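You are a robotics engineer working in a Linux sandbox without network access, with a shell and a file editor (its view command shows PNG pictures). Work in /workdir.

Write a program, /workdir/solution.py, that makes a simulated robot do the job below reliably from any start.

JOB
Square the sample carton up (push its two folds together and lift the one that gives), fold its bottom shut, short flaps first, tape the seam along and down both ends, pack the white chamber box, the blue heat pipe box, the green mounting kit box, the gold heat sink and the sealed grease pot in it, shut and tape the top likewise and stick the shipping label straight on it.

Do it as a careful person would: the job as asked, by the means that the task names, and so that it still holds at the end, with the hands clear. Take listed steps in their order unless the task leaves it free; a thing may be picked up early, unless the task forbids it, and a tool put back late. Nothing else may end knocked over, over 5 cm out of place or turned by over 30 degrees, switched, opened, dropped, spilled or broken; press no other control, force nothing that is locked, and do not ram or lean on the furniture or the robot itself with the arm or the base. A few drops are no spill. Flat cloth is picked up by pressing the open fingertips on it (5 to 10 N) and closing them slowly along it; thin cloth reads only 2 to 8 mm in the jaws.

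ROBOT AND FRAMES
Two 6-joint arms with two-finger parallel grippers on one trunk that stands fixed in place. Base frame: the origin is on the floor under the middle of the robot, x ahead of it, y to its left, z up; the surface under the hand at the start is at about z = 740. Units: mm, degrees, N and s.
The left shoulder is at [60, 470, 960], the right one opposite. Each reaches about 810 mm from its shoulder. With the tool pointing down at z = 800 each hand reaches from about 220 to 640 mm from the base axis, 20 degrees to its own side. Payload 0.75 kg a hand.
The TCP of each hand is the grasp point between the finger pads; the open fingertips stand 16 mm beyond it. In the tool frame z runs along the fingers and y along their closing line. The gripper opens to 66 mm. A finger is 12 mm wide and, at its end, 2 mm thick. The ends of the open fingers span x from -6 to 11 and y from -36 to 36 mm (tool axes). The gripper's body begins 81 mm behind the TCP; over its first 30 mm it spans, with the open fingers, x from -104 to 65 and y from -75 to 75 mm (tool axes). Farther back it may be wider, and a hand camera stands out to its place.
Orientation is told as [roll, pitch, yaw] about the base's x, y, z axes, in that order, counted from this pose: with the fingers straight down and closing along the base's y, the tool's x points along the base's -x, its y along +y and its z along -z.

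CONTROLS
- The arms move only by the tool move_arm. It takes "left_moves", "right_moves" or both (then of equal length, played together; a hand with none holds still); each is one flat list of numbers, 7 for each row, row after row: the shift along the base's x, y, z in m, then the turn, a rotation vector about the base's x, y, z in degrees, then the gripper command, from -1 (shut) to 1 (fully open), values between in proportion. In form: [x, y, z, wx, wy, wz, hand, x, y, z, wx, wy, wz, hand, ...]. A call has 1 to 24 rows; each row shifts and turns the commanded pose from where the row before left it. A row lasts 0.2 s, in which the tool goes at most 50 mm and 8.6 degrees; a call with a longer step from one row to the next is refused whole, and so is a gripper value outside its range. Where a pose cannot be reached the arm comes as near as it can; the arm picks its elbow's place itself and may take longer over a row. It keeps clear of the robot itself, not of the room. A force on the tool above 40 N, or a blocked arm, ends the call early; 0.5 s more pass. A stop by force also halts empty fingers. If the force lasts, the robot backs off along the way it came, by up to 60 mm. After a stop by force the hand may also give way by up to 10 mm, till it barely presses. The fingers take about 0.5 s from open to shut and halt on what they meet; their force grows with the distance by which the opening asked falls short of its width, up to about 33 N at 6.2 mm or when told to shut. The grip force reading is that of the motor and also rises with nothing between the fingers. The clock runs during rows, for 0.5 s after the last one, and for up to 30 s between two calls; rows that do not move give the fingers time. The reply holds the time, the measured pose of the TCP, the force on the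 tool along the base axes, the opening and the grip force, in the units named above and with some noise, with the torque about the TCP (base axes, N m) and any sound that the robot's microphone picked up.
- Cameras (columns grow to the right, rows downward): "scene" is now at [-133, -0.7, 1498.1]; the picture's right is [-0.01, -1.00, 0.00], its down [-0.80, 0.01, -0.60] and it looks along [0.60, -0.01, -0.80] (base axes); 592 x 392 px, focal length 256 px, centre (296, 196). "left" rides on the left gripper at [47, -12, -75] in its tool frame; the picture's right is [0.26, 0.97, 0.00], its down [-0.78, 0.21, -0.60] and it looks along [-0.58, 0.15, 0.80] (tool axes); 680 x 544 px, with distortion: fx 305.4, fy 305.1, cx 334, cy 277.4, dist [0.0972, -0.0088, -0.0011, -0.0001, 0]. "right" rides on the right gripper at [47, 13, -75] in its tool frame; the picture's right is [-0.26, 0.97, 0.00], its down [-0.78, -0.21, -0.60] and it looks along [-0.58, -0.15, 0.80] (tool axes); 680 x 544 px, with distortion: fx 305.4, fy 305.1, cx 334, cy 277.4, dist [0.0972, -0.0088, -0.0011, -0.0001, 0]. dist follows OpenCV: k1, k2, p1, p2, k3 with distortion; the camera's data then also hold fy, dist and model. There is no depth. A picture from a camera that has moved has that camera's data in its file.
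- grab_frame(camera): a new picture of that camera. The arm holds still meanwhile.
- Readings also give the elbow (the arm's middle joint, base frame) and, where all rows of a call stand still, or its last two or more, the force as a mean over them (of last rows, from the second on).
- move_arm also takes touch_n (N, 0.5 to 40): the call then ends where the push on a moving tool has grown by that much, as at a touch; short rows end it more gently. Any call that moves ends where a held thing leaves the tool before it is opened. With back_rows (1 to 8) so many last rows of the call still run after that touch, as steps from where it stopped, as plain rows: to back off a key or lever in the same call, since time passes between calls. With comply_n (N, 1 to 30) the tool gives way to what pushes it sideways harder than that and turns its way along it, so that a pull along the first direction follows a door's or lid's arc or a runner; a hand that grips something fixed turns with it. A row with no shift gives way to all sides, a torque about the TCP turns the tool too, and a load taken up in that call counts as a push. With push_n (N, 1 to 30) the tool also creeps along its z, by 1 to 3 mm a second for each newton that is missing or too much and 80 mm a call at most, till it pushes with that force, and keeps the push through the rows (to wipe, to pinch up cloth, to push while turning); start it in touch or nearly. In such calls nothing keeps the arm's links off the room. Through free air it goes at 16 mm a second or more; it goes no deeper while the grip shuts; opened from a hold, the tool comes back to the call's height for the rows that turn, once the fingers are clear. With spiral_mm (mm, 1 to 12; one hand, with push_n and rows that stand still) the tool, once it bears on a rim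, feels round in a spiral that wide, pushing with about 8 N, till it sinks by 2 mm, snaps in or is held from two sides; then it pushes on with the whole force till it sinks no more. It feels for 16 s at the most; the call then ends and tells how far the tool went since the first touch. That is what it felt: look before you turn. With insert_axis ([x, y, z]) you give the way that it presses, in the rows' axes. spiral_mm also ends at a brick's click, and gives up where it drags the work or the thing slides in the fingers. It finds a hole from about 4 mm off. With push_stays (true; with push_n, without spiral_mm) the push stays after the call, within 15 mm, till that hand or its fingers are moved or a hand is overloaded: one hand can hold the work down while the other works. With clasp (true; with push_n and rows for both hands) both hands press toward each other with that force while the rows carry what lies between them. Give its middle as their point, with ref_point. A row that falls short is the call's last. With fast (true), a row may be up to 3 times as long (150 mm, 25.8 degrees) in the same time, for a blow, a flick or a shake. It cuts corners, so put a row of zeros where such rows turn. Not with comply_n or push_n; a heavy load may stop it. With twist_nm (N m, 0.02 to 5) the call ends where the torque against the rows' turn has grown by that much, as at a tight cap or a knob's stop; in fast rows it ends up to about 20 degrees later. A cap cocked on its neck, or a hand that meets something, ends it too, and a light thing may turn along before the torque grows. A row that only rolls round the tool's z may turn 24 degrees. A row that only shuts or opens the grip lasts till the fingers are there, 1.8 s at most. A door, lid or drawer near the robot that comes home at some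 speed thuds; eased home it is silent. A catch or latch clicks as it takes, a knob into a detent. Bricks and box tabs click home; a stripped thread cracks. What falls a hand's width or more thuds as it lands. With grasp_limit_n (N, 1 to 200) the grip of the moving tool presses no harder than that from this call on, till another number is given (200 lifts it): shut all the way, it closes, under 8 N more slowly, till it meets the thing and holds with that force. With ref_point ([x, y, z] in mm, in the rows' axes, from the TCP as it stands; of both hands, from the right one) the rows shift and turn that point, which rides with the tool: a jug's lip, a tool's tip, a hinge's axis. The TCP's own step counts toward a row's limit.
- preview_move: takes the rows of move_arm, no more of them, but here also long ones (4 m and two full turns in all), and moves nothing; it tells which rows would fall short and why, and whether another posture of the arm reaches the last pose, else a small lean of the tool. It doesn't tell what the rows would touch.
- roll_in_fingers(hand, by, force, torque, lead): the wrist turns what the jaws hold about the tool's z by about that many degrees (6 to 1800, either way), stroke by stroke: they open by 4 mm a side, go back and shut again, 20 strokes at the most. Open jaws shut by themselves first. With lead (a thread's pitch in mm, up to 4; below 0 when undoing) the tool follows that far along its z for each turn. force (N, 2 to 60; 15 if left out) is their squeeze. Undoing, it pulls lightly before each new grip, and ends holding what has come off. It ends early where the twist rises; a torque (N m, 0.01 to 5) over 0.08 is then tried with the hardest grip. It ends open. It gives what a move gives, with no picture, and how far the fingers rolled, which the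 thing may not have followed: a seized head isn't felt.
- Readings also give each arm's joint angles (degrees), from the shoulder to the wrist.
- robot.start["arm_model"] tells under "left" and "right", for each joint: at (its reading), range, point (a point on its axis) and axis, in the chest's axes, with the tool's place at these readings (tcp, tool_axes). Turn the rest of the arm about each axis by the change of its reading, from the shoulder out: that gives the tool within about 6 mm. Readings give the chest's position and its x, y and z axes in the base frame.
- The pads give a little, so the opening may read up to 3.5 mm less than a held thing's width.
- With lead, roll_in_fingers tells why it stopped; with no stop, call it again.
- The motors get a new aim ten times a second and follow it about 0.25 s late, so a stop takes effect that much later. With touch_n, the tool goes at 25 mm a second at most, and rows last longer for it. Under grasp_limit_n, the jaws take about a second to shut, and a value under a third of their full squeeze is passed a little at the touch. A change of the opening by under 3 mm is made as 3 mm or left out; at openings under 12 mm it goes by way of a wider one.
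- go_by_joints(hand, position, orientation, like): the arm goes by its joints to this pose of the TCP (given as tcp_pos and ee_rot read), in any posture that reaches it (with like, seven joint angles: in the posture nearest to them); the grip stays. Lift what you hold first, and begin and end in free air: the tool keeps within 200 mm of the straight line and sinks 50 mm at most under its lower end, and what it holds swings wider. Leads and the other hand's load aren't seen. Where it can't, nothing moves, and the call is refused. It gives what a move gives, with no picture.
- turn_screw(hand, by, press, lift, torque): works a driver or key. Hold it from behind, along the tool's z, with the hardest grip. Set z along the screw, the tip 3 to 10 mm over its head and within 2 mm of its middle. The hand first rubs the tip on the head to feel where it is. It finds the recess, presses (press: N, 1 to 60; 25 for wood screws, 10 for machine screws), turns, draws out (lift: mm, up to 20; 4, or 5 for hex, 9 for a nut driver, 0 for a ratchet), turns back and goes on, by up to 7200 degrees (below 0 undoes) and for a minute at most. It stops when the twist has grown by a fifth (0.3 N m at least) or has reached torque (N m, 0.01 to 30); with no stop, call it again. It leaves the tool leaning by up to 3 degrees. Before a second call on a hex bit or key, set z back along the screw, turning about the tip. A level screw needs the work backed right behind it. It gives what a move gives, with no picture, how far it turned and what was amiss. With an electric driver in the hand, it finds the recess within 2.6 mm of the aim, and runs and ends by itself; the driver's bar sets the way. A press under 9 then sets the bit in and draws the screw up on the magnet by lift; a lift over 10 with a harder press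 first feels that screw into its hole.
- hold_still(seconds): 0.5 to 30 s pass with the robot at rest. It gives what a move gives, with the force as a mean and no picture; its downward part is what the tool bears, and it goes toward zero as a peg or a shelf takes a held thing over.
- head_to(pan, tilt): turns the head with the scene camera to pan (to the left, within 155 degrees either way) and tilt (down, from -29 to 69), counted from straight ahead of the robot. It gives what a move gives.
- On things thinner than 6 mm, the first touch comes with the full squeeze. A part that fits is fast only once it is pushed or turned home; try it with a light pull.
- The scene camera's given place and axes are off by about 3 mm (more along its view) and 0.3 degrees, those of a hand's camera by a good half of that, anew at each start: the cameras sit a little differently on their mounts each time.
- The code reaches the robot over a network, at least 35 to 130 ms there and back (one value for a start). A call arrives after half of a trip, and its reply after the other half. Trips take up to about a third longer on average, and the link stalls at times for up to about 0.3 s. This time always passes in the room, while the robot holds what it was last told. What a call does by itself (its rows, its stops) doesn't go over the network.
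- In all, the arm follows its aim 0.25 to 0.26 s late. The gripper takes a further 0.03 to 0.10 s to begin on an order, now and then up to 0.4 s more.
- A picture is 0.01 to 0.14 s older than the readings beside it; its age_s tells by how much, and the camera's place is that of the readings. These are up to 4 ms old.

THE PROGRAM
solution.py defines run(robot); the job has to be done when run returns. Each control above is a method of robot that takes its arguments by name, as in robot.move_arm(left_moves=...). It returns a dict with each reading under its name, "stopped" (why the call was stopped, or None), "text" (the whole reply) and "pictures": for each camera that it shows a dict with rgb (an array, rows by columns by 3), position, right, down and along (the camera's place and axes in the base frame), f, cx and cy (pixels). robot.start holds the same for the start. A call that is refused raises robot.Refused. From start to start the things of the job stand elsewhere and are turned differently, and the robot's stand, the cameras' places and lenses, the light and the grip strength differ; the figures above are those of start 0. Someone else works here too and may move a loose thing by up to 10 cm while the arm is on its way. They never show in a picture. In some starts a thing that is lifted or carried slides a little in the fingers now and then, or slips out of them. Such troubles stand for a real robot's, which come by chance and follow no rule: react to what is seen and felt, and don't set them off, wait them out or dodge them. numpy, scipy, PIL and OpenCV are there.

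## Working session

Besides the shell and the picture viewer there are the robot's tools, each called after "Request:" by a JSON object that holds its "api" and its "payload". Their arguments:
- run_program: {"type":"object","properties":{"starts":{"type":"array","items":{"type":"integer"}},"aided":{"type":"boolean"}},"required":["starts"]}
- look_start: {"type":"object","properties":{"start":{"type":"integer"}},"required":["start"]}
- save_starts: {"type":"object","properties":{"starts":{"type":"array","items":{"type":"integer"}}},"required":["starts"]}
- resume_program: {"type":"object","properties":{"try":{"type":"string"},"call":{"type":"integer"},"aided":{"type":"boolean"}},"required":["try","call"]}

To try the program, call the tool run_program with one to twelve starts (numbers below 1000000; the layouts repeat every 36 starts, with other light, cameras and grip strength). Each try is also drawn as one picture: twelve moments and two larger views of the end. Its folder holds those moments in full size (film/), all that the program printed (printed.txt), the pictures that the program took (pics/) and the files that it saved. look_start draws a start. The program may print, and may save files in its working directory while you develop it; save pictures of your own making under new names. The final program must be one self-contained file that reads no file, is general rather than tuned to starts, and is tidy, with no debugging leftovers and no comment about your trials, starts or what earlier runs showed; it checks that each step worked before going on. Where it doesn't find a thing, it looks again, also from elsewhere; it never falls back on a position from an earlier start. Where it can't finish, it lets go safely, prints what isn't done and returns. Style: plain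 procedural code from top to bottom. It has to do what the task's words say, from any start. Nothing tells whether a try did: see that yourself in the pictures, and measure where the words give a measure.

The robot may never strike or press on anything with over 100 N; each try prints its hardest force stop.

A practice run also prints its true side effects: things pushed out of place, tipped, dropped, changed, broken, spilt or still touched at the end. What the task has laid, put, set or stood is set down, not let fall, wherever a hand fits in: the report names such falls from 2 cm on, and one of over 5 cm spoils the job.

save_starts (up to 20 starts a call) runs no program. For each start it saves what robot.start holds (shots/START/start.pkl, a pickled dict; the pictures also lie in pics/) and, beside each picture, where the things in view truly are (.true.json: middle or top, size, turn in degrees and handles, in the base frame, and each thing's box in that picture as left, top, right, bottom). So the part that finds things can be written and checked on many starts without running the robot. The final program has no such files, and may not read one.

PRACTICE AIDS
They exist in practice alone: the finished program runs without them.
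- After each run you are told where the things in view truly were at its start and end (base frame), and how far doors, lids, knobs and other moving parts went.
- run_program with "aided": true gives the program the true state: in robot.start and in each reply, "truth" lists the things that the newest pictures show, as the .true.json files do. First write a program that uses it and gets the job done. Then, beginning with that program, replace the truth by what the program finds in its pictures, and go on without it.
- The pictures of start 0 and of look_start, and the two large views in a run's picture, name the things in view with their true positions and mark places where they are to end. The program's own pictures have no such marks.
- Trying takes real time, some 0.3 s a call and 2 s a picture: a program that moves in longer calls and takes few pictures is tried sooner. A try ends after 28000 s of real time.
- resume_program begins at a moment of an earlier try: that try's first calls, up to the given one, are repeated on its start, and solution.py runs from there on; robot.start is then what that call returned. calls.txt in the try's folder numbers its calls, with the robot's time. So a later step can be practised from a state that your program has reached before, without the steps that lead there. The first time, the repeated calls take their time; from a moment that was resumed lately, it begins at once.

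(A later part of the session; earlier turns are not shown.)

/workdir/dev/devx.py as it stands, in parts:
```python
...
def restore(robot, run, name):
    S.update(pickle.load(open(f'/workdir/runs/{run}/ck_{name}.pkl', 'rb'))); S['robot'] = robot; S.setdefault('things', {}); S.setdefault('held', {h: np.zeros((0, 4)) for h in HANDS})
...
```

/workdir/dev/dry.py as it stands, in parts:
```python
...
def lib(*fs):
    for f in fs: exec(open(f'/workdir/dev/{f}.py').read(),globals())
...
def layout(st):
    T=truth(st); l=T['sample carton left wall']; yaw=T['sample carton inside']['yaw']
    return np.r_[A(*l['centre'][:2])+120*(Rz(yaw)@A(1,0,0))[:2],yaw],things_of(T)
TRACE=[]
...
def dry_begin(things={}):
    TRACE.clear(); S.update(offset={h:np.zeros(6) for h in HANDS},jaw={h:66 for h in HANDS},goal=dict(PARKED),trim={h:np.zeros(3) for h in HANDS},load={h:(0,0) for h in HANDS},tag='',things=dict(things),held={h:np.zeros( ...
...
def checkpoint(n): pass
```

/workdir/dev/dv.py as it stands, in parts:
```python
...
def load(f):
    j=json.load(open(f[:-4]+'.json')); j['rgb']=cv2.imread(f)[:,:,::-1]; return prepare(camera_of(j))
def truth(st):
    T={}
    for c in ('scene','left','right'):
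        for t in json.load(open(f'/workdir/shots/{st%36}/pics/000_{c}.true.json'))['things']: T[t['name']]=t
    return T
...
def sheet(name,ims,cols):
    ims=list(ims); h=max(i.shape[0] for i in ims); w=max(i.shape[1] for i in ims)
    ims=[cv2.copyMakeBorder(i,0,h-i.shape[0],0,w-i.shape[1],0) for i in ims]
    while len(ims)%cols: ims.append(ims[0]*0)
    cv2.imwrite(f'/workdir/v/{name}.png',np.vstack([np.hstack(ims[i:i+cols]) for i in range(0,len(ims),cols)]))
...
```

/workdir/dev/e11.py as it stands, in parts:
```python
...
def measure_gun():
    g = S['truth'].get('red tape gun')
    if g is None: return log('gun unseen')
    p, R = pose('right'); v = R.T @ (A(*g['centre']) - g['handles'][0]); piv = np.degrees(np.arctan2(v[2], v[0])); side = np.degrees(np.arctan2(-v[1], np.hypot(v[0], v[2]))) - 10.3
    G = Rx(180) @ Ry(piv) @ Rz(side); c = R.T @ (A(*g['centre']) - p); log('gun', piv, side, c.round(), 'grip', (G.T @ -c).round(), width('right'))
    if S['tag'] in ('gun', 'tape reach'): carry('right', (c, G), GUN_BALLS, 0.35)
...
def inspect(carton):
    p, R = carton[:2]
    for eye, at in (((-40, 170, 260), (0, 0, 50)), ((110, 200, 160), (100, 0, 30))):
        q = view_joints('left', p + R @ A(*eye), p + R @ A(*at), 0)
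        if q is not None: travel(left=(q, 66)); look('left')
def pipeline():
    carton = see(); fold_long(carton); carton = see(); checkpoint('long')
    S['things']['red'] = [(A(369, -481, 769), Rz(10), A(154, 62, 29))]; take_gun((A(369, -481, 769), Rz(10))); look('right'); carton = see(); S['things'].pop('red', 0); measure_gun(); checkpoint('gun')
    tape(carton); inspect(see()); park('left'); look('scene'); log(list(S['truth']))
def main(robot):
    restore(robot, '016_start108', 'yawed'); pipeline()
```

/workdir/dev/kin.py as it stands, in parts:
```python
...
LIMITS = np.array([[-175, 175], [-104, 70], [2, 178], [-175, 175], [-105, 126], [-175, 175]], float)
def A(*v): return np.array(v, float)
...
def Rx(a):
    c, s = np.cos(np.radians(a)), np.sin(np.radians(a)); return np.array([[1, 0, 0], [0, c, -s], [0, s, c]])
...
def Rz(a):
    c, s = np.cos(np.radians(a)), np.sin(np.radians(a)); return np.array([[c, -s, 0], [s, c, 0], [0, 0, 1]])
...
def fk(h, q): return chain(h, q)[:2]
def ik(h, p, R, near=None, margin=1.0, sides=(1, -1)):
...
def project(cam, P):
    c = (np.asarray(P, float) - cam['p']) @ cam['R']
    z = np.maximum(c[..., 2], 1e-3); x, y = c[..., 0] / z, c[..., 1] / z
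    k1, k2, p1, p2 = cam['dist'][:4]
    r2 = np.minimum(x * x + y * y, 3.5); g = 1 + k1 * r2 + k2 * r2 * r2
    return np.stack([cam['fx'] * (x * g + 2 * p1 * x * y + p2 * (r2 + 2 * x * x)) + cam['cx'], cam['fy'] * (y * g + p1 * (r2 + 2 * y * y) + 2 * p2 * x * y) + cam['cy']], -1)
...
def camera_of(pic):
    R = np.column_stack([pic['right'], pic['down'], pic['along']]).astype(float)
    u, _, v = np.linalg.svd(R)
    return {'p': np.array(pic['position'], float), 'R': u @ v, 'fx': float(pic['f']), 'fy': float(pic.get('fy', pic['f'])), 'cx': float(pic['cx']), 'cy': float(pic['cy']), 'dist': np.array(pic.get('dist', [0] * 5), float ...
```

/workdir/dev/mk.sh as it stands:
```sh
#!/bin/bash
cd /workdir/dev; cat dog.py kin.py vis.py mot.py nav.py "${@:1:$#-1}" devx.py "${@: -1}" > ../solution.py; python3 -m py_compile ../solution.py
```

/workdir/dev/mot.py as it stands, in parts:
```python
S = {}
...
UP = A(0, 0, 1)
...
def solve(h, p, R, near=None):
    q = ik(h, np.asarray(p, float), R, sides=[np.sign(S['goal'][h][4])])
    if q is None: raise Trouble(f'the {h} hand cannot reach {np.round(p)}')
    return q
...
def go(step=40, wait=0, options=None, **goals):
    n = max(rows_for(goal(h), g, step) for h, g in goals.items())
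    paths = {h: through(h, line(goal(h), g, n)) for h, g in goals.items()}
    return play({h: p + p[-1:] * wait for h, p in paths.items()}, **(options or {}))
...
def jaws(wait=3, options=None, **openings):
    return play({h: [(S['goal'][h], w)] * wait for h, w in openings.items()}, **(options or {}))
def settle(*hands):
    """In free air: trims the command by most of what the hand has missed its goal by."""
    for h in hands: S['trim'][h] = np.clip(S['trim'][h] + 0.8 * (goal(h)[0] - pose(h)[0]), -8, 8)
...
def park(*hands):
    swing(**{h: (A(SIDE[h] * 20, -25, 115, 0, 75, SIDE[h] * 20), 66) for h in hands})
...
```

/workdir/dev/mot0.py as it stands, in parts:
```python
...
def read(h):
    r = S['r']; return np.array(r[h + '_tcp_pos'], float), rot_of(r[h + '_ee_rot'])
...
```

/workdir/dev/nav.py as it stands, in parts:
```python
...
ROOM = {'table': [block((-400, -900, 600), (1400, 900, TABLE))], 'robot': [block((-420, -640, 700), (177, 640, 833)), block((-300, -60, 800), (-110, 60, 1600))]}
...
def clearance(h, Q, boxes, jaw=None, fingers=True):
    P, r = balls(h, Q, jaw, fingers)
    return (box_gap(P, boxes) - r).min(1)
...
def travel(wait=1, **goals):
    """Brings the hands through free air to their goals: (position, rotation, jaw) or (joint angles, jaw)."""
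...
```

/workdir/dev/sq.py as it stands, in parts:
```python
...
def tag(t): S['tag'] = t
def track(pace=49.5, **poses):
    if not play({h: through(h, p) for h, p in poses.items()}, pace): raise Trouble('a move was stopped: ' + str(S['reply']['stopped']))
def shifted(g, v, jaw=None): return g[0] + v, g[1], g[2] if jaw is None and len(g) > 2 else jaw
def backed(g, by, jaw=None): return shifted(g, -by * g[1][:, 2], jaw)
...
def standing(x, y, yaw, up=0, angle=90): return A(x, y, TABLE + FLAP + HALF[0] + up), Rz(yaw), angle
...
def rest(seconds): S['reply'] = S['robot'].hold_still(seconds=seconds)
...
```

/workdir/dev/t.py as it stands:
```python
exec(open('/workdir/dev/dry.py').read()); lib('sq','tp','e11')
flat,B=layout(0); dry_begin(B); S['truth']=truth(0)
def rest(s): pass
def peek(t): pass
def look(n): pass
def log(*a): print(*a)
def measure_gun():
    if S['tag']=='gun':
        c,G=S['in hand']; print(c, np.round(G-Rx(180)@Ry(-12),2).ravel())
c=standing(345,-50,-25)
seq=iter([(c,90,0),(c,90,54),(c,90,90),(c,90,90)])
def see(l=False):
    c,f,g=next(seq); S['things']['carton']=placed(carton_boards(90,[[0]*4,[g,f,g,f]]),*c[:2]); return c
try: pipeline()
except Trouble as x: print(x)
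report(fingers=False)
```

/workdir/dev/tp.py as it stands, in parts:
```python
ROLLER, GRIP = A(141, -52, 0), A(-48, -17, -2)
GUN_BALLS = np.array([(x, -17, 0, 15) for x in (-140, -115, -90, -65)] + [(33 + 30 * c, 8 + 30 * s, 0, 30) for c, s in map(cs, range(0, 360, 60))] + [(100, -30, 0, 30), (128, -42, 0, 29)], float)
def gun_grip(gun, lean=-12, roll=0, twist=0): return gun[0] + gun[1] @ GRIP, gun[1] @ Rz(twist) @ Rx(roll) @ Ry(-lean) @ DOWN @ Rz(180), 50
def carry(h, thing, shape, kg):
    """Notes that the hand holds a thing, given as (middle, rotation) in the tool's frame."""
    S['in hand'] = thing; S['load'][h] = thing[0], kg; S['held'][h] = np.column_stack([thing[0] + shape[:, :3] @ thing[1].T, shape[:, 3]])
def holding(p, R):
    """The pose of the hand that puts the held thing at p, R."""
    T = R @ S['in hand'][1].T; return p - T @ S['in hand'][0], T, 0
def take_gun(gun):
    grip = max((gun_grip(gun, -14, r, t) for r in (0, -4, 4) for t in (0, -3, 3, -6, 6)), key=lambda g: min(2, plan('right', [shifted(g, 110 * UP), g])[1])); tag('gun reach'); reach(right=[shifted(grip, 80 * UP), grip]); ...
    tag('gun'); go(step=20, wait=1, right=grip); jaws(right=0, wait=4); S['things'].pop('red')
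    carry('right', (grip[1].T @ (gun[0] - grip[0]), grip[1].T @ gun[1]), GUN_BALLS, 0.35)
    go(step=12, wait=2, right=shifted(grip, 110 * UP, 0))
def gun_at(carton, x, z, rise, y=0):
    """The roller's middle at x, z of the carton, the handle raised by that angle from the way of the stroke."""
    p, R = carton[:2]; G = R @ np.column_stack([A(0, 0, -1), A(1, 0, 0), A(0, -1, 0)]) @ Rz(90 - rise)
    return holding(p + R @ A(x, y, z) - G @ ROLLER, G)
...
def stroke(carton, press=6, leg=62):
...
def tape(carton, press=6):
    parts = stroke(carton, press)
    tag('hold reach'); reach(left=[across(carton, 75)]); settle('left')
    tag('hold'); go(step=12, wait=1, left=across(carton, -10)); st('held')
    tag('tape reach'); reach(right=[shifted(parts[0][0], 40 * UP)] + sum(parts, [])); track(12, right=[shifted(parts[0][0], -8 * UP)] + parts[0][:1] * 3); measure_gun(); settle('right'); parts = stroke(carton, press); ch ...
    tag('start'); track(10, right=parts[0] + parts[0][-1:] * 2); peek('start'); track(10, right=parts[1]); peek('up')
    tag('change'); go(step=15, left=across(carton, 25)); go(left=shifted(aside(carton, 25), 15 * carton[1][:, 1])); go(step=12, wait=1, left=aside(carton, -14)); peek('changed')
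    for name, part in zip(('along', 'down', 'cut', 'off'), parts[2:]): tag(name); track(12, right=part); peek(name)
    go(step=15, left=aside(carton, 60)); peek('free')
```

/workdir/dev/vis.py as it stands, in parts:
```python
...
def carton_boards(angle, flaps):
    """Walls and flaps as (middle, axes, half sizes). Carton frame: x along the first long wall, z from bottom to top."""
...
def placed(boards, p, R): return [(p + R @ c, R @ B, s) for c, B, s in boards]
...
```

```bash
cd /workdir/dev
python3 - <<'EOF'
s=open('tp.py').read()
a=s.index("def take_gun"); b=s.index("def gun_at")
s=s[:a]+'''CORNER = A(141, -63, -29)
def rolled(gun, by, up=0):
    """The hand that holds the gun rolled up from its side, the roller's end still on the table."""
    R = gun[1] @ Rx(by); return holding(gun[0] + gun[1] @ CORNER - R @ CORNER + up * UP, R)
def gun_way(gun):
    grip = next(g for g in (gun_grip(gun, -10, r) + (r,) for r in range(4, 30, 2)) if all(ik('right', *backed(g, d)[:2], margin=3, sides=[-1]) is not None and ik('right', *backed(g, d)[:2], sides=[-1])[3] < 0 for d in (0, 70)))
    flat = gun_grip(gun, -10)
    return grip[:3], (flat[1].T @ (gun[0] - flat[0]), flat[1].T @ gun[1]), [(r, 0) for r in np.linspace(grip[3], 55, 8)] + [(62, 15), (70, 50), (78, 100), (85, 160), (85, 220)]
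def take_gun(gun):
    grip, thing, way = gun_way(gun)
    tag('gun reach'); travel(right=(ik('right', *backed(grip, 70)[:2], sides=[-1]), 50)); settle('right')
    tag('gun'); go(step=15, wait=1, right=grip); brief('at gun', 'right'); jaws(right=0, wait=4); S['things'].pop('red'); brief('shut', 'right')
    carry('right', thing, GUN_BALLS, 0.1); track(14, right=[rolled(gun, *w) for w in way[:8]]); brief('rolled', 'right')
    carry('right', thing, GUN_BALLS, 0.35); track(25, right=[rolled(gun, *w) for w in way[8:]])
def put_gun(gun):
    grip, thing, way = gun_way(gun)
    tag('back reach'); travel(right=(solve('right', *rolled(gun, *way[-1])[:2]), 0))
    tag('back'); track(25, right=[rolled(gun, *w) for w in way[:7:-1]]); S['load']['right'] = thing[0], 0.1; track(14, right=[rolled(gun, *w) for w in way[7::-1]] + [(grip[0], grip[1], 0)])
    S['load']['right'], S['held']['right'] = (np.zeros(3), 0), np.zeros((0, 4)); jaws(right=50, wait=3); go(step=20, right=backed(grip, 70))
'''+s[b:]
s=s.replace("A(-48, -17, -2)","A(-46, -17, -2)")
s=s.replace("for name, part in zip(('along', 'down', 'cut', 'off'), parts[2:]): tag(name); track(12, right=part); peek(name)","for name, part in zip(('along', 'down', 'cut', 'off'), parts[2:]): tag(name); track(12, right=part); peek(name); checkpoint(name)")
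open('tp.py','w').write(s)
EOF
cat > t2.py <<'EOF'
exec(open('/workdir/dev/dry.py').read()); lib('sq','tp')
def brief(*a): pass
c=standing(345,-50,-25); seen=set()
for n in range(36):
    flat,B=layout(n); T=truth(n)
    if 'red tape gun' not in T: continue
    g=T['red tape gun']; key=tuple(g['centre'])
    if key in seen: continue
    seen.add(key); gun=(A(*g['centre']),Rz(g['yaw']))
    B={k:v for k,v in B.items() if k in('red','feeder','leaflet')}; B['carton']=placed(carton_boards(90,[[0]*4,[90]*4]),*c[:2]); dry_begin(B)
    try:
        take_gun(gun); P=sum(stroke(c),[]); tag('tr'); travel(right=(solve('right',*shifted(P[0],40*UP)[:2]),0)); nz=max(abs((fk('right',x[1]['right'])[1]@S['in hand'][1])[2,2]) for x in TRACE if x[0]=='tr')
        Q=np.array([x[1]['right'] for x in TRACE if x[0]=='gun']); S['held']['right']=np.zeros((0,4))
        print(n,key,g['yaw'],gun_way(gun)[2][0],Q[0].round(),Q[-1].round(),'q5',np.abs(Q[:,4]).min().round(),'nz',round(nz,2),'clear',[(k,clearance('right',Q,b,0,False).min().round()) for k,b in {**ROOM,**B}.items() if k in('table','robot','feeder')])
    except (Trouble,StopIteration) as e: print(n,key,repr(e))
EOF
python3 t2.py
```

```text
1 (369.0, -431.0, 769.0) Trouble('the right hand cannot reach [ 338. -518.  891.]')
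2 (369.0, -531.0, 769.0) Trouble('the right hand cannot reach [ 336. -611.  842.]')
8 (369.0, -381.0, 769.0) Trouble('the right hand cannot reach [ 338. -468.  891.]')
13 (369.0, -331.0, 769.0) Trouble('the right hand cannot reach [ 339. -424.  948.]')
23 (369.0, -481.0, 769.0) Trouble('the right hand cannot reach [ 336. -561.  842.]')
```

```bash
cd /workdir/dev && cat > t2.py <<'EOF'
exec(open('/workdir/dev/dry.py').read()); lib('sq','tp')
dry_begin({})
LIMITS[3]=LIMITS[5]=(-200,200); LIMITS[4]=(-150,150)
for y in (-331,-431,-531):
    gun=(A(369,y,769),Rz(10)); grip,thing,way=gun_way(gun); carry('right',thing,GUN_BALLS,0); print(y)
    for w in way[::2]: print('  ',np.round(w),ik('right',*rolled(gun,*w)[:2],sides=[-1]).round())
for g in stroke(standing(345,-50,-25))[0][:1]: print(ik('right',*g[:2],sides=[-1]).round())
EOF
python3 t2.py
```

```text
-331
   [4. 0.] [  19.   21.  127. -172.  -42.    2.]
   [19.  0.] [   9.   20.  128. -154.  -46.  -23.]
   [33.  0.] [  -1.   23.  127. -143.  -55.  -43.]
   [48.  0.] [ -10.   30.  123. -137.  -66.  -56.]
   [62 15] [ -16.   35.  119. -134.  -80.  -64.]
   [ 78 100] [ -21.   32.  116. -131. -100.  -64.]
   [ 85 220] [ -22.   18.  114. -125. -116.  -51.]
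-431
   [4. 0.] [   1.   19.  131. -176.  -41.  -12.]
   [19.  0.] [  -9.   20.  128. -162.  -49.  -35.]
   [33.  0.] [ -18.   25.  123. -154.  -61.  -50.]
   [48.  0.] [ -25.   33.  116. -149.  -74.  -60.]
   [62 15] [ -30.   39.  109. -147.  -88.  -66.]
   [ 78 100] [ -34.   37.  104. -142. -110.  -65.]
   [ 85 220] [ -35.   25.  102. -134. -127.  -54.]
-531
   [6. 0.] [ -19.   20.  127. -179.  -44.  -30.]
   [20.  0.] [ -27.   24.  120. -168.  -56.  -47.]
   [34.  0.] [ -33.   30.  112. -162.  -70.  -57.]
   [48.  0.] [ -38.   38.  103. -159.  -84.  -63.]
   [62 15] [ -41.   46.   94. -156.  -99.  -67.]
   [ 78 100] [ -44.   45.   87. -150. -121.  -65.]
   [ 85 220] [ -44.   36.   83. -140. -138.  -55.]
[ 18.  29.  95. -52. -61.  56.]
```

```bash
cd /workdir/dev && python3 - <<'EOF'
s=open('tp.py').read()
s=s.replace("[(r, 0) for r in np.linspace(grip[3], 55, 8)] + [(62, 15), (70, 50), (78, 100), (85, 160), (85, 220)]","[(r, 0) for r in np.linspace(grip[3], 57, 8)] + [(57, z) for z in (10, 30, 60, 100, 140)]")
s=s.replace("""    R = gun[1] @ Rx(by); return holding(gun[0] + gun[1] @ CORNER - R @ CORNER + up * UP, R)""","""    R = gun[1] @ Rx(by); return holding(gun[0] + gun[1] @ CORNER - R @ CORNER + up * A(0, 0.45, 1), Rz(-up / 7) @ R)""")
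open('tp.py','w').write(s)
EOF
cat > t2.py <<'EOF'
exec(open('/workdir/dev/dry.py').read()); lib('sq','tp')
def brief(*a): pass
c=standing(345,-50,-25); seen=set()
for n in range(36):
    flat,B=layout(n); T=truth(n)
    if 'red tape gun' not in T: continue
    g=T['red tape gun']; key=tuple(g['centre'])
    if key in seen: continue
    seen.add(key); gun=(A(*g['centre']),Rz(g['yaw']))
    B={k:v for k,v in B.items() if k in('red','feeder','leaflet')}; B['carton']=placed(carton_boards(90,[[0]*4,[90]*4]),*c[:2]); dry_begin(B)
    try:
        take_gun(gun); P=sum(stroke(c),[]); tag('tr'); travel(right=(solve('right',*shifted(P[0],40*UP)[:2]),0)); nz=[abs((fk('right',x[1]['right'])[1]@S['in hand'][1])[2,2]).round(2) for x in TRACE if x[0]=='tr']
        Q=np.array([x[1]['right'] for x in TRACE if x[0]=='gun']); S['held']['right']=np.zeros((0,4))
        print(n,key,g['yaw'],gun_way(gun)[2][0],Q[0].round(),Q[-1].round(),'q5',Q[:,4].min().round(),'nz',np.array(nz[::2]),'clear',[(k,float(clearance('right',Q,b,0,False).min().round())) for k,b in {**ROOM,**B}.items() if k in('table','robot','feeder')])
    except (Trouble,StopIteration) as e: print(n,key,repr(e))
EOF
python3 t2.py
```

```text
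1 (369.0, -431.0, 769.0) 10.0 (np.float64(10.0), 0) [  -4.   12.  127. -171.  -54.  -21.] [ -23.    6.  129. -130.  -83.  -43.] q5 -83.0 nz [0.53 0.5  0.46 0.42 0.36 0.3  0.23 0.16 0.08 0.  ] clear [('table', 33.0), ('robot', 80.0), ('feeder', 245.0)]
2 (369.0, -531.0, 769.0) 10.0 (np.float64(18.0), 0) [ -26.   19.  118. -170.  -62.  -43.] [ -38.   13.  118. -140.  -93.  -48.] q5 -93.0 nz [0.54 0.52 0.48 0.43 0.38 0.32 0.25 0.18 0.11 0.04 0.  ] clear [('table', 33.0), ('robot', 80.0), ('feeder', 124.0)]
8 (369.0, -381.0, 769.0) 10.0 (np.float64(8.0), 0) [   7.   12.  127. -171.  -52.  -10.] [ -14.    3.  133. -123.  -77.  -40.] q5 -78.0 nz [0.53 0.49 0.45 0.4  0.34 0.28 0.21 0.13 0.04 0.  ] clear [('table', 33.0), ('robot', 79.0), ('feeder', 166.0)]
13 (369.0, -331.0, 769.0) 10.0 (np.float64(6.0), 0) [  17.   13.  124. -171.  -52.    0.] [  -4.    2.  134. -117.  -71.  -37.] q5 -74.0 nz [0.53 0.49 0.44 0.38 0.32 0.26 0.18 0.09 0.  ] clear [('table', 33.0), ('robot', 79.0), ('feeder', 134.0)]
23 (369.0, -481.0, 769.0) 10.0 (np.float64(14.0), 0) [ -15.   15.  124. -170.  -57.  -33.] [ -31.    9.  124. -135.  -88.  -46.] q5 -88.0 nz [0.54 0.51 0.48 0.43 0.38 0.32 0.26 0.19 0.12 0.04 0.  ] clear [('table', 33.0), ('robot', 80.0), ('feeder', 173.0)]
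```

```bash
cd /workdir/dev && python3 - <<'EOF'
s=open('e11.py').read()
a=s.index("def pipeline")
s=s[:a]+'''def pipeline():
    gun = A(369, -481, 769), Rz(10)
    S['things']['red'] = [(*gun, A(154, 62, 29))]; take_gun(gun); look('right'); carton = see(); S['things'].pop('red', 0); measure_gun(); checkpoint('gun')
    tape(carton); carton = see(); S['things'].pop('red', 0); put_gun(gun); park('right'); inspect(see()); park('left'); look('scene'); checkpoint('taped'); log(S['truth']['red tape gun'])
def main(robot):
    restore(robot, '017_start108', 'long'); pipeline()
'''
open('e11.py','w').write(s)
s=open('t.py').read()
s=s.replace("[(c,90,0),(c,90,54),(c,90,90),(c,90,90)]","[(c,90,54),(c,90,90),(c,90,90),(c,90,90)]").replace("def rest(s)","def brief(*a): pass\nS['truth']['red tape gun']=0\ndef rest(s)")
open('t.py','w').write(s)
EOF
python3 t.py | cut -c1-200 && ./mk.sh sq.py tp.py e11.py
```

```text
[ 44.95 -17.    -9.96] [ 0.01  0.    0.03  0.    0.    0.    0.03 -0.   -0.01]
0
gun reach  n29 | l [-20 -25 115 0 75 -20] q5>75 q3>115 dq0 robot 212 table 305 | r [-16 13 122 -171 -60 -33] q5>12 q3>115 dq32 red 91 robot 135 gap 614
gun        n23 | l [-20 -25 115 0 75 -20] q5>75 q3>115 dq0 robot 212 table 305 | r [-31 9 124 -135 -88 -46] q5>46 q3>105 dq9 table 33 robot 80 gap 755
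hold reach n13 | l [-73 24 68 19 72 -51] q5>72 q3>68 dq4 carton 90 robot 194 | r [-31 9 124 -135 -88 -46] q5>88 q3>124 dq0 robot 154 table 173 gap 391
hold       n9 | l [-73 26 80 22 58 -57] q5>58 q3>68 dq2 carton 23 robot 147 | r [-31 9 124 -135 -88 -46] q5>88 q3>124 dq0 robot 154 table 173 gap 371
tape reach n25 | l [-73 26 80 22 58 -57] q5>58 q3>80 dq0 carton 23 robot 147 | r [18 29 95 -52 -61 56] q5>57 q3>93 dq7 carton 95 robot 154 gap 201
start      n17 | l [-73 26 80 22 58 -57] q5>58 q3>80 dq0 carton 23 robot 147 | r [34 9 113 -42 -52 31] q5>52 q3>95 dq6 carton 64 leaflet 184 gap 81
change     n20 | l [-43 34 73 -42 65 88] q5>43 q3>71 dq15 carton 23 robot 147 | r [34 9 113 -42 -52 31] q5>52 q3>113 dq0 carton 82 robot 208 gap 49
along      n14 | l [-43 34 73 -42 65 88] q5>65 q3>73 dq0 carton 62 robot 179 | r [92 12 120 24 -50 -78] q5>45 q3>113 dq9 carton 66 robot 83 gap 15
down       n7 | l [-43 34 73 -42 65 88] q5>65 q3>73 dq0 carton 62 robot 179 | r [94 25 120 23 -61 -79] q5>50 q3>119 dq4 robot 56 carton 86 gap 78
cut        n4 | l [-43 34 73 -42 65 88] q5>65 q3>73 dq0 carton 62 robot 179 | r [87 15 125 18 -59 -54] q5>59 q3>120 dq7 carton 56 robot 56 gap 83
off        n9 | l [-43 31 64 -39 74 79] q5>65 q3>64 dq2 carton 62 robot 179 | r [94 9 117 30 -47 -67] q5>47 q3>117 dq7 carton 56 robot 89 gap 83
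back reach n35 | l [-43 31 64 -39 74 79] q5>74 q3>64 dq0 carton 116 robot 184 | r [-31 9 124 -135 -88 -46] q5>47 q3>105 dq6 robot 50 carton 146 gap 78
back       n78 | l [-20 -25 115 0 75 -20] q5>74 q3>41 dq8 carton 116 robot 147 | r [20 -25 115 0 75 20] q5>14 q3>105 dq37 table 33 robot 80 gap 297
```

Request:
{"api": "resume_program", "payload": {"try": "017_start108", "call": 44, "aided": true}}

```text
start 108: the program ran to its end; ended at 188 s after 49 calls; force stops 0; side effects: none; picture: runs/018_start108/film.png
truly, at the start (base frame, mm): sample carton middle [404.0, -34.0, 742.0], turned -72.0 degrees; white chamber box middle [250.0, 243.0, 754.0], turned -126.0 degrees; sample carton inside top [362.0, -47.0, 828.0], turned -72.0 degrees; blue heat pipe box middle [433.0, 216.0, 753.0], turned -177.0 degrees; green mounting kit box middle [607.0, -48.0, 755.0], turned -88.0 degrees; gold heat sink middle [363.0, 372.0, 755.0], turned -146.0 degrees; sealed grease pot middle [579.0, 124.0, 757.0], turned -157.0 degrees; shipping label middle [605.0, -424.0, 815.0], turned -77.0 degrees; sample carton back bottom flap middle [367.0, -224.0, 752.0], turned to 0.0 degrees (shut 90.0, open 0.0); sample carton front bottom flap middle [315.0, -62.0, 742.0], turned to 0.0 degrees (shut 90.0, open 0.0); sample carton left bottom flap middle [308.0, -28.0, 749.0], turned to 0.0 degrees (shut 90.0, open 0.0); sample carton back wall middle [456.0, -195.0, 752.0], turned to 178.0 degrees (shut 90.0, open 0.0); sample carton left wall middle [394.0, 0.0, 749.0], turned to 2.0 degrees (shut 90.0, open 0.0); sample carton back top flap middle [546.0, -167.0, 752.0], turned to 0.0 degrees (shut 90.0, open 0.0); sample carton front top flap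 middle [494.0, -5.0, 742.0], turned to 0.0 degrees (shut 90.0, open 0.0); sample carton left top flap middle [479.0, 27.0, 749.0], turned to 0.0 degrees (shut 90.0, open 0.0)
truly, at the end (base frame, mm): sample carton middle [312.0, -133.0, 876.0], turned -24.0 degrees; white chamber box middle [250.0, 243.0, 754.0], turned -126.0 degrees; sample carton inside top [348.0, -54.0, 921.0], turned -24.0 degrees; blue heat pipe box middle [433.0, 216.0, 753.0], turned -177.0 degrees; green mounting kit box middle [607.0, -48.0, 755.0], turned -88.0 degrees; gold heat sink middle [363.0, 372.0, 755.0], turned -146.0 degrees; sealed grease pot middle [579.0, 124.0, 757.0], turned -157.0 degrees; shipping label middle [605.0, -424.0, 815.0], turned -77.0 degrees; sample carton front bottom flap middle [330.0, -93.0, 927.0], turned to 90.2 degrees (shut 90.0, open 0.0); red tape gun middle [377.0, -488.0, 769.0], turned 9.0 degrees; sample carton right bottom flap middle [420.0, -86.0, 923.0], turned to 90.0 degrees (shut 90.0, open 0.0); sample carton right wall middle [459.0, -104.0, 876.0], turned to 89.8 degrees (shut 90.0, open 0.0); sample carton front top flap middle [312.0, -132.0, 783.0], turned to 1.5 degrees (shut 90.0, open 0.0); sample carton left bottom flap middle [276.0, -21.0, 923.0], turned to 90.0 degrees (shut 90.0, open 0.0); sample carton back bottom flap middle [366.0, -14.0, 927.0], turned to 90.3 degrees (shut 90.0, open 0.0); sample carton back wall middle [384.0, 25.0, 876.0], turned to 90.2 degrees (shut 90.0, open 0.0)
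truly, parts that move: sample carton back bottom flap turns from 90 (shut) to 0 (open) degrees: 0 at the start, 0 to 90.3 on the way, 90.3 at the end; sample carton front bottom flap turns from 90 (shut) to 0 (open) degrees: 0 at the start, 0 to 90.3 on the way, 90.2 at the end; sample carton left bottom flap turns from 90 (shut) to 0 (open) degrees: 0 at the start, 0 to 90 on the way, 90 at the end; sample carton back wall turns from 90 (shut) to 0 (open) degrees: 178 at the start, 89.2 to 178 on the way, 90.2 at the end; sample carton left wall turns from 90 (shut) to 0 (open) degrees: 2 at the start, 2 to 90.8 on the way, 89.8 at the end; sample carton back top flap turns from 90 (shut) to 0 (open) degrees: 0 at the start, -4.1 to 0.7 on the way, -0.6 at the end; sample carton front top flap turns from 90 (shut) to 0 (open) degrees: 0 at the start, 0 to 2.2 on the way, 1.5 at the end; sample carton left top flap turns from 90 (shut) to 0 (open) degrees: 0 at the start, 0 to 0 on the way, -0 at the end
```

```bash
cd /workdir; cat runs/018_start108/log.txt | cut -c1-200; ls runs/018_start108/pics | grep png | tr '\n' ' '
```

```text
[48] at gun r [0 2 -1] [3 -1 6]
[49] shut r [0 2 0] [2 0 13]
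[50] rolled r [1 1 -1] [-6 4 1]
[53] see ang 90 C [312 -132 876] -25 90 [88.1 88.7 51.7 51.2] l [0 1 7] [4 -3 -2] r [-2 2 -2] [7 -5 -10]
[53] gun -3.94 -0.48 [49 -15 -8] grip [-49 -15 -5] 21.9
[53] CHECKPOINT gun 018_start108 53
[55] held ang 90 C [313 -131 876] -25 90 [89.6 89.6 86.7 87.5] l [0 -4 14] [0 -3 14] r [-3 3 -1] [5 -4 -9]
[57] gun -2.79 -0.47 [43 -27 -7] grip [-43 -27 -4] 21.9
[57] CHECKPOINT ready 018_start108 57
[59] start ang 89.9 C [313 -131 876] -25 90 [89.7 89.7 89.4 89.7] l [0 -4 12] [0 -1 10] r [3 -4 -1] [15 2 -9]
[59] gun -2.76 -0.38 [43 -26 -6] grip [-43 -26 -4] 21.9
[60] TEXT heard: rip rip
[61] up ang 89.9 C [313 -130 876] -25 90 [90 90 90.3 90.3] l [0 -4 11] [0 -1 11] r [2 -3 8] [10 4 -3]
[61] gun -3.28 -0.37 [45 -26 -6] grip [-45 -27 -3] 21.9
[65] changed ang 89.9 C [310 -136 876] -24 90 [90 90 90.2 90.3] l [-1 -2 15] [3 1 13] r [1 -4 8] [8 4 -3]
[65] gun -3.02 0.22 [45 -27 -5] grip [-45 -26 -3] 21.9
[66] TEXT heard: rip rip rip
[67] TEXT heard: rip rip rip
[68] along ang 89.8 C [310 -137 876] -24 90 [None 90 90.2 90.3] l [-1 -3 14] [0 3 12] r [3 -3 9] [3 -8 2]
[68] gun -3.52 -0.16 [49 -21 -2] grip [-49 -21 1] 21.9
[68] CHECKPOINT along 018_start108 68
[69] TEXT heard: rip
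[70] down ang 89.8 C [310 -137 876] -24 90 [90 90 90.2 90.3] l [-1 -3 14] [0 2 13] r [-3 -2 15] [0 1 10]
[70] gun -1.82 16.1 [46 -30 -1] grip [-52 -16 1] 26.2
[70] CHECKPOINT down 018_start108 70
[72] cut ang 89.8 C [310 -137 876] -24 90 [None 90 90.2 90.3] l [-1 -3 14] [1 3 13] r [-3 -3 27] [-3 8 5]
[72] gun -1.49 17.96 [44 -34 -2] grip [-53 -19 -1] 26.8
[72] CHECKPOINT cut 018_start108 72
[73] TEXT heard: rip
[74] off ang 89.8 C [310 -138 876] -24 90 [None 90 90.2 90.3] l [-1 -3 14] [1 3 13] r [2 -2 1] [0 3 -12]
[74] gun -2.11 -5.78 [56 -18 -3] grip [-54 -24 -1] 22.4
[74] CHECKPOINT off 018_start108 74
[76] free ang 89.8 C [312 -133 876] -24 90 [None 90 90.2 90.3] l [0 0 4] [-1 2 -6] r [2 -2 2] [0 3 -11]
[76] gun -2.23 -5.68 [56 -19 -3] grip [-54 -24 -1] 22.4
[77] see ang 89.8 C [312 -133 876] -24 90 [None 90 90.2 90.3] l [0 0 4] [-1 2 -6] r [2 -2 2] [0 3 -11]
[78] TEXT heard: snap
[87] see ang 89.8 C [312 -133 876] -24 90 [90 90 90.2 90.3] l [-1 -1 13] [4 -3 0] r [1 1 0] [3 0 -5]
[93] CHECKPOINT taped 018_start108 93
[93] {'name': 'red tape gun' 'centre': [377 -488 769] 'size': [307 125 58] 'yaw': 9 'tilt': 0 'foot_top_z': [740 798] 'handles': [[288 -520 769]]}
063_scene.png 073_right.png 074_scene.png 082_scene.png 084_scene.png 088_scene.png 092_scene.png 094_scene.png 096_scene.png 098_scene.png 100_scene.png 101_scene.png 113_scene.png 115_left.png 117_left.png 119_scene.png 
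```

```bash
cd /workdir && python3 - <<'EOF'
import cv2,numpy as np
P='runs/018_start108/pics/'
a=[cv2.resize(cv2.imread(P+f+'_scene.png')[90:290,190:410],None,fx=2.4,fy=2.4,interpolation=cv2.INTER_CUBIC) for f in ('092','094','096','098','100','119')]
b=[cv2.resize(cv2.imread(P+f+'_left.png'),(528,480)) for f in ('115','117')]
cv2.imwrite('v/a.png',np.vstack([np.hstack(a[:4]),np.hstack(a[4:]+b)]))
EOF
```

```text
(no output)
```

View /workdir/v/a.png

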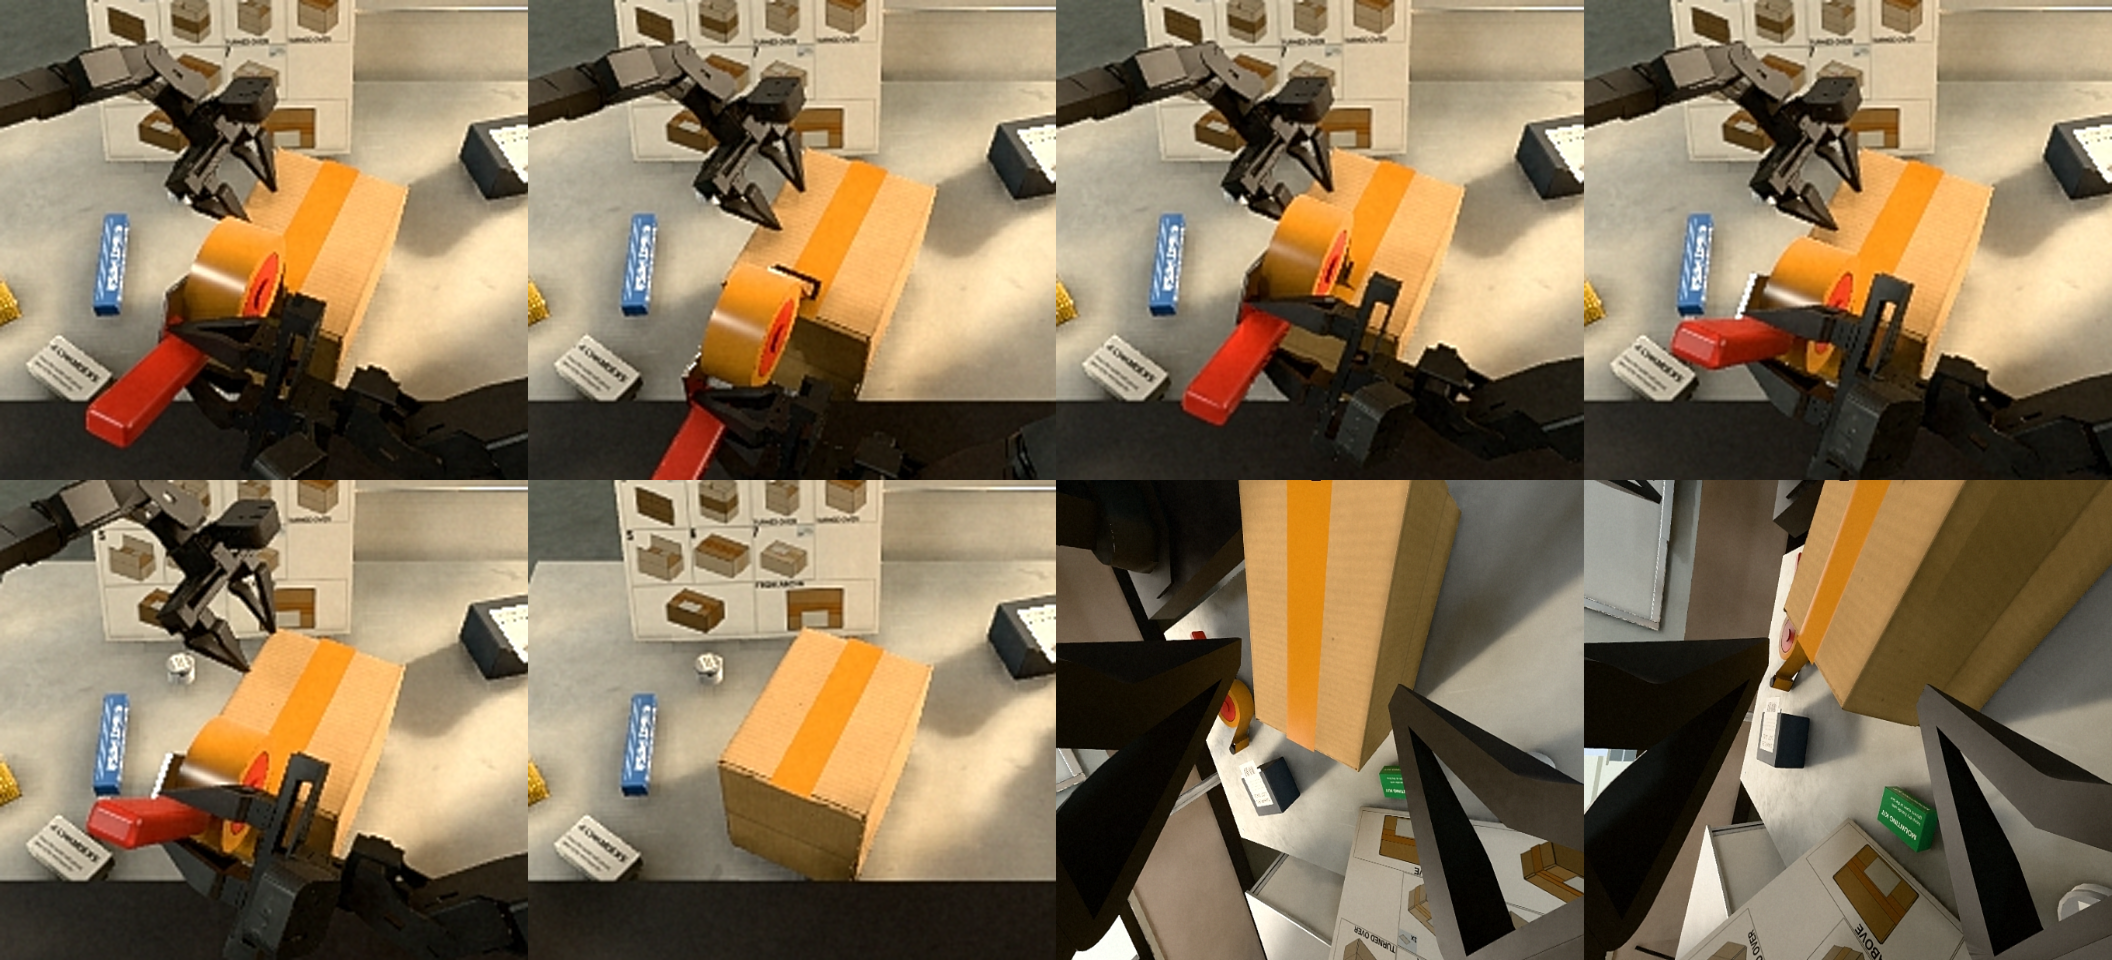

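```bash
cd /workdir/dev && ls ../v | head -80 | tr '\n' ' '; cat > t2.py <<'EOF'
exec(open('/workdir/dev/dv.py').read())
out=[]
for f in sorted(glob.glob('/workdir/runs/*/pics/*_right.png')):
    n=int(f.split('start')[1].split('/')[0])%36
    T=truth(n); g=T.get('red tape gun',{'centre':[369,-481,769]})
    j=json.load(open(f[:-4]+'.json')); cam=camera_of(j)
    P=A(*g['centre'])+Rz(10)@A(130,-35,0); uv=project(cam,P); d=P-cam['p']
    if 30<uv[0]<650 and 30<uv[1]<514 and d@cam['R'][:,2]>0 and np.linalg.norm(d)<420: out.append((round(np.linalg.norm(d)),f[14:],uv.round(),(Rz(-10)@d).round()))
for o in sorted(out,key=lambda o:o[0])[:16]: print(o)
EOF
python3 t2.py
```

```text
a.png m.png m0.png m1.png m5.png (179, '004_start0/pics/029_right.png', array([585., 125.]), array([ -36.,  -99., -146.]))
(189, '004_start0/pics/025_right.png', array([578., 104.]), array([ -48., -101., -153.]))
(189, '004_start0/pics/027_right.png', array([581., 102.]), array([ -48., -100., -153.]))
(223, '004_start0/pics/020_right.png', array([446., 315.]), array([   7., -165., -149.]))
(234, '007_start36/pics/039_right.png', array([400., 500.]), array([222., -31., -68.]))
(235, '007_start36/pics/042_right.png', array([400., 501.]), array([222., -31., -68.]))
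(236, '007_start72/pics/038_right.png', array([401., 502.]), array([224., -30., -69.]))
(236, '007_start72/pics/041_right.png', array([400., 504.]), array([224., -30., -68.]))
(248, '004_start0/pics/016_right.png', array([352., 291.]), array([ 148.,  -50., -192.]))
(252, '004_start0/pics/018_right.png', array([528., 275.]), array([  67., -174., -170.]))
(253, '004_start0/pics/023_right.png', array([546., 269.]), array([ -69., -177., -167.]))
(284, '009_start36/pics/012_right.png', array([362., 329.]), array([ 208.,  -32., -191.]))
(288, '007_start36/pics/037_right.png', array([368., 344.]), array([ 221.,  -31., -182.]))
(288, '007_start72/pics/036_right.png', array([367., 348.]), array([ 221.,  -31., -181.]))
(293, '007_start36/pics/044_right.png', array([367., 336.]), array([ 220.,  -31., -191.]))
(295, '007_start72/pics/043_right.png', array([367., 338.]), array([ 222.,  -31., -191.]))
```

```bash
cd /workdir/dev && cat > t2.py <<'EOF'
exec(open('/workdir/dev/dv.py').read())
ims=[]
for f in ('004_start0/pics/029_right.png','004_start0/pics/020_right.png','004_start0/pics/016_right.png','004_start0/pics/023_right.png','004_start0/pics/018_right.png','009_start36/pics/012_right.png'):
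    f='/workdir/runs/'+f; cam=camera_of(json.load(open(f[:-4]+'.json'))); im=cv2.imread(f)
    uv=project(cam,A(369,-481,769)+Rz(10)@A(115,-25,0)).astype(int); r=100
    im=cv2.copyMakeBorder(im,r,r,r,r,0)[uv[1]:uv[1]+2*r,uv[0]:uv[0]+2*r]
    im=(255*(im/255.)**0.6).astype(np.uint8); ims.append(cv2.resize(im,None,fx=3,fy=3,interpolation=cv2.INTER_CUBIC))
sheet('a',ims,3)
EOF
python3 t2.py
```

```text
(no output)
```

View /workdir/v/a.png

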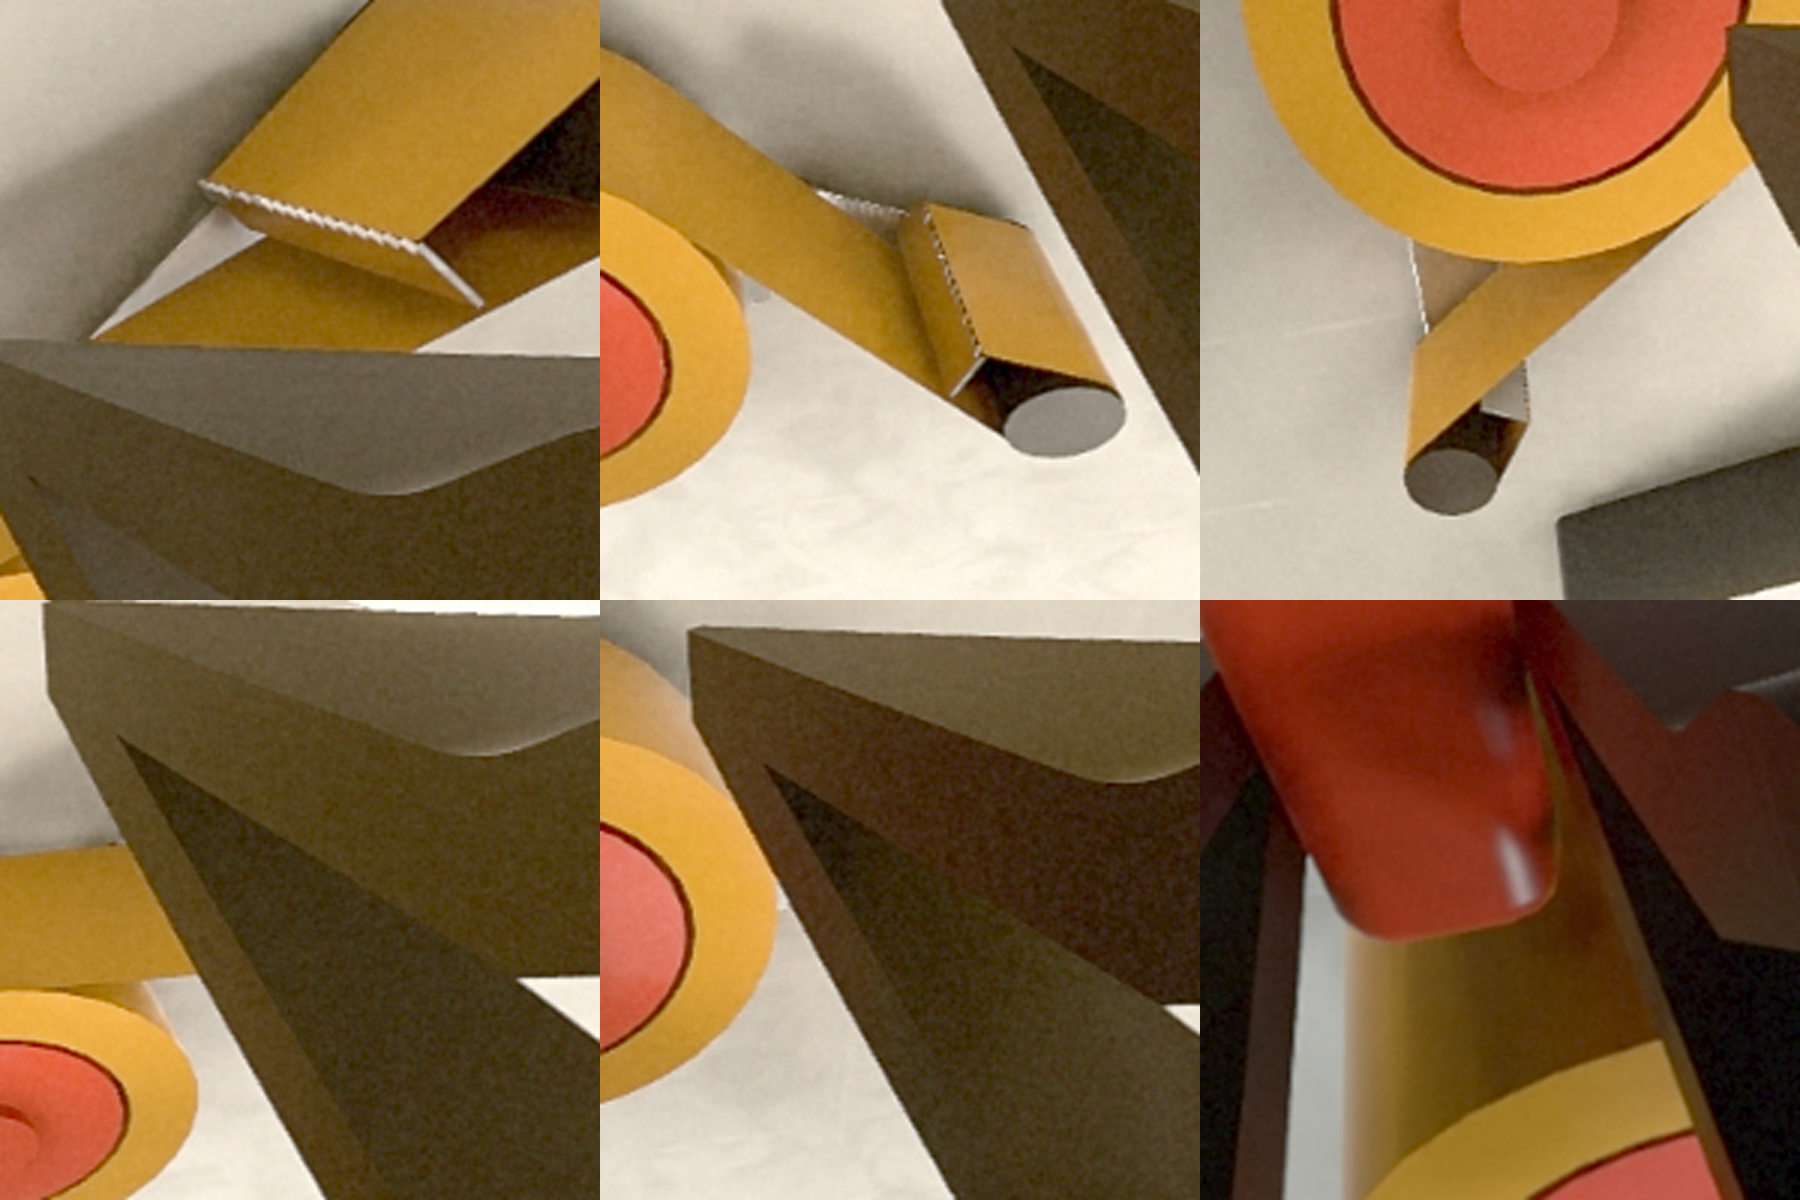

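```bash
cd /workdir && ls runs/018_start108/film; python3 -c "
import cv2; im=cv2.imread('runs/018_start108/film.png'); print(im.shape); h=im.shape[0]; cv2.imwrite('v/a.png',im[int(h*0.55):])"
```

```text
00_72s.png
01_87s.png
02_94s.png
03_104s.png
04_118s.png
05_126s.png
06_141s.png
07_147s.png
08_153s.png
09_162s.png
10_180s.png
11_188s.png
(1000, 1280, 3)
```

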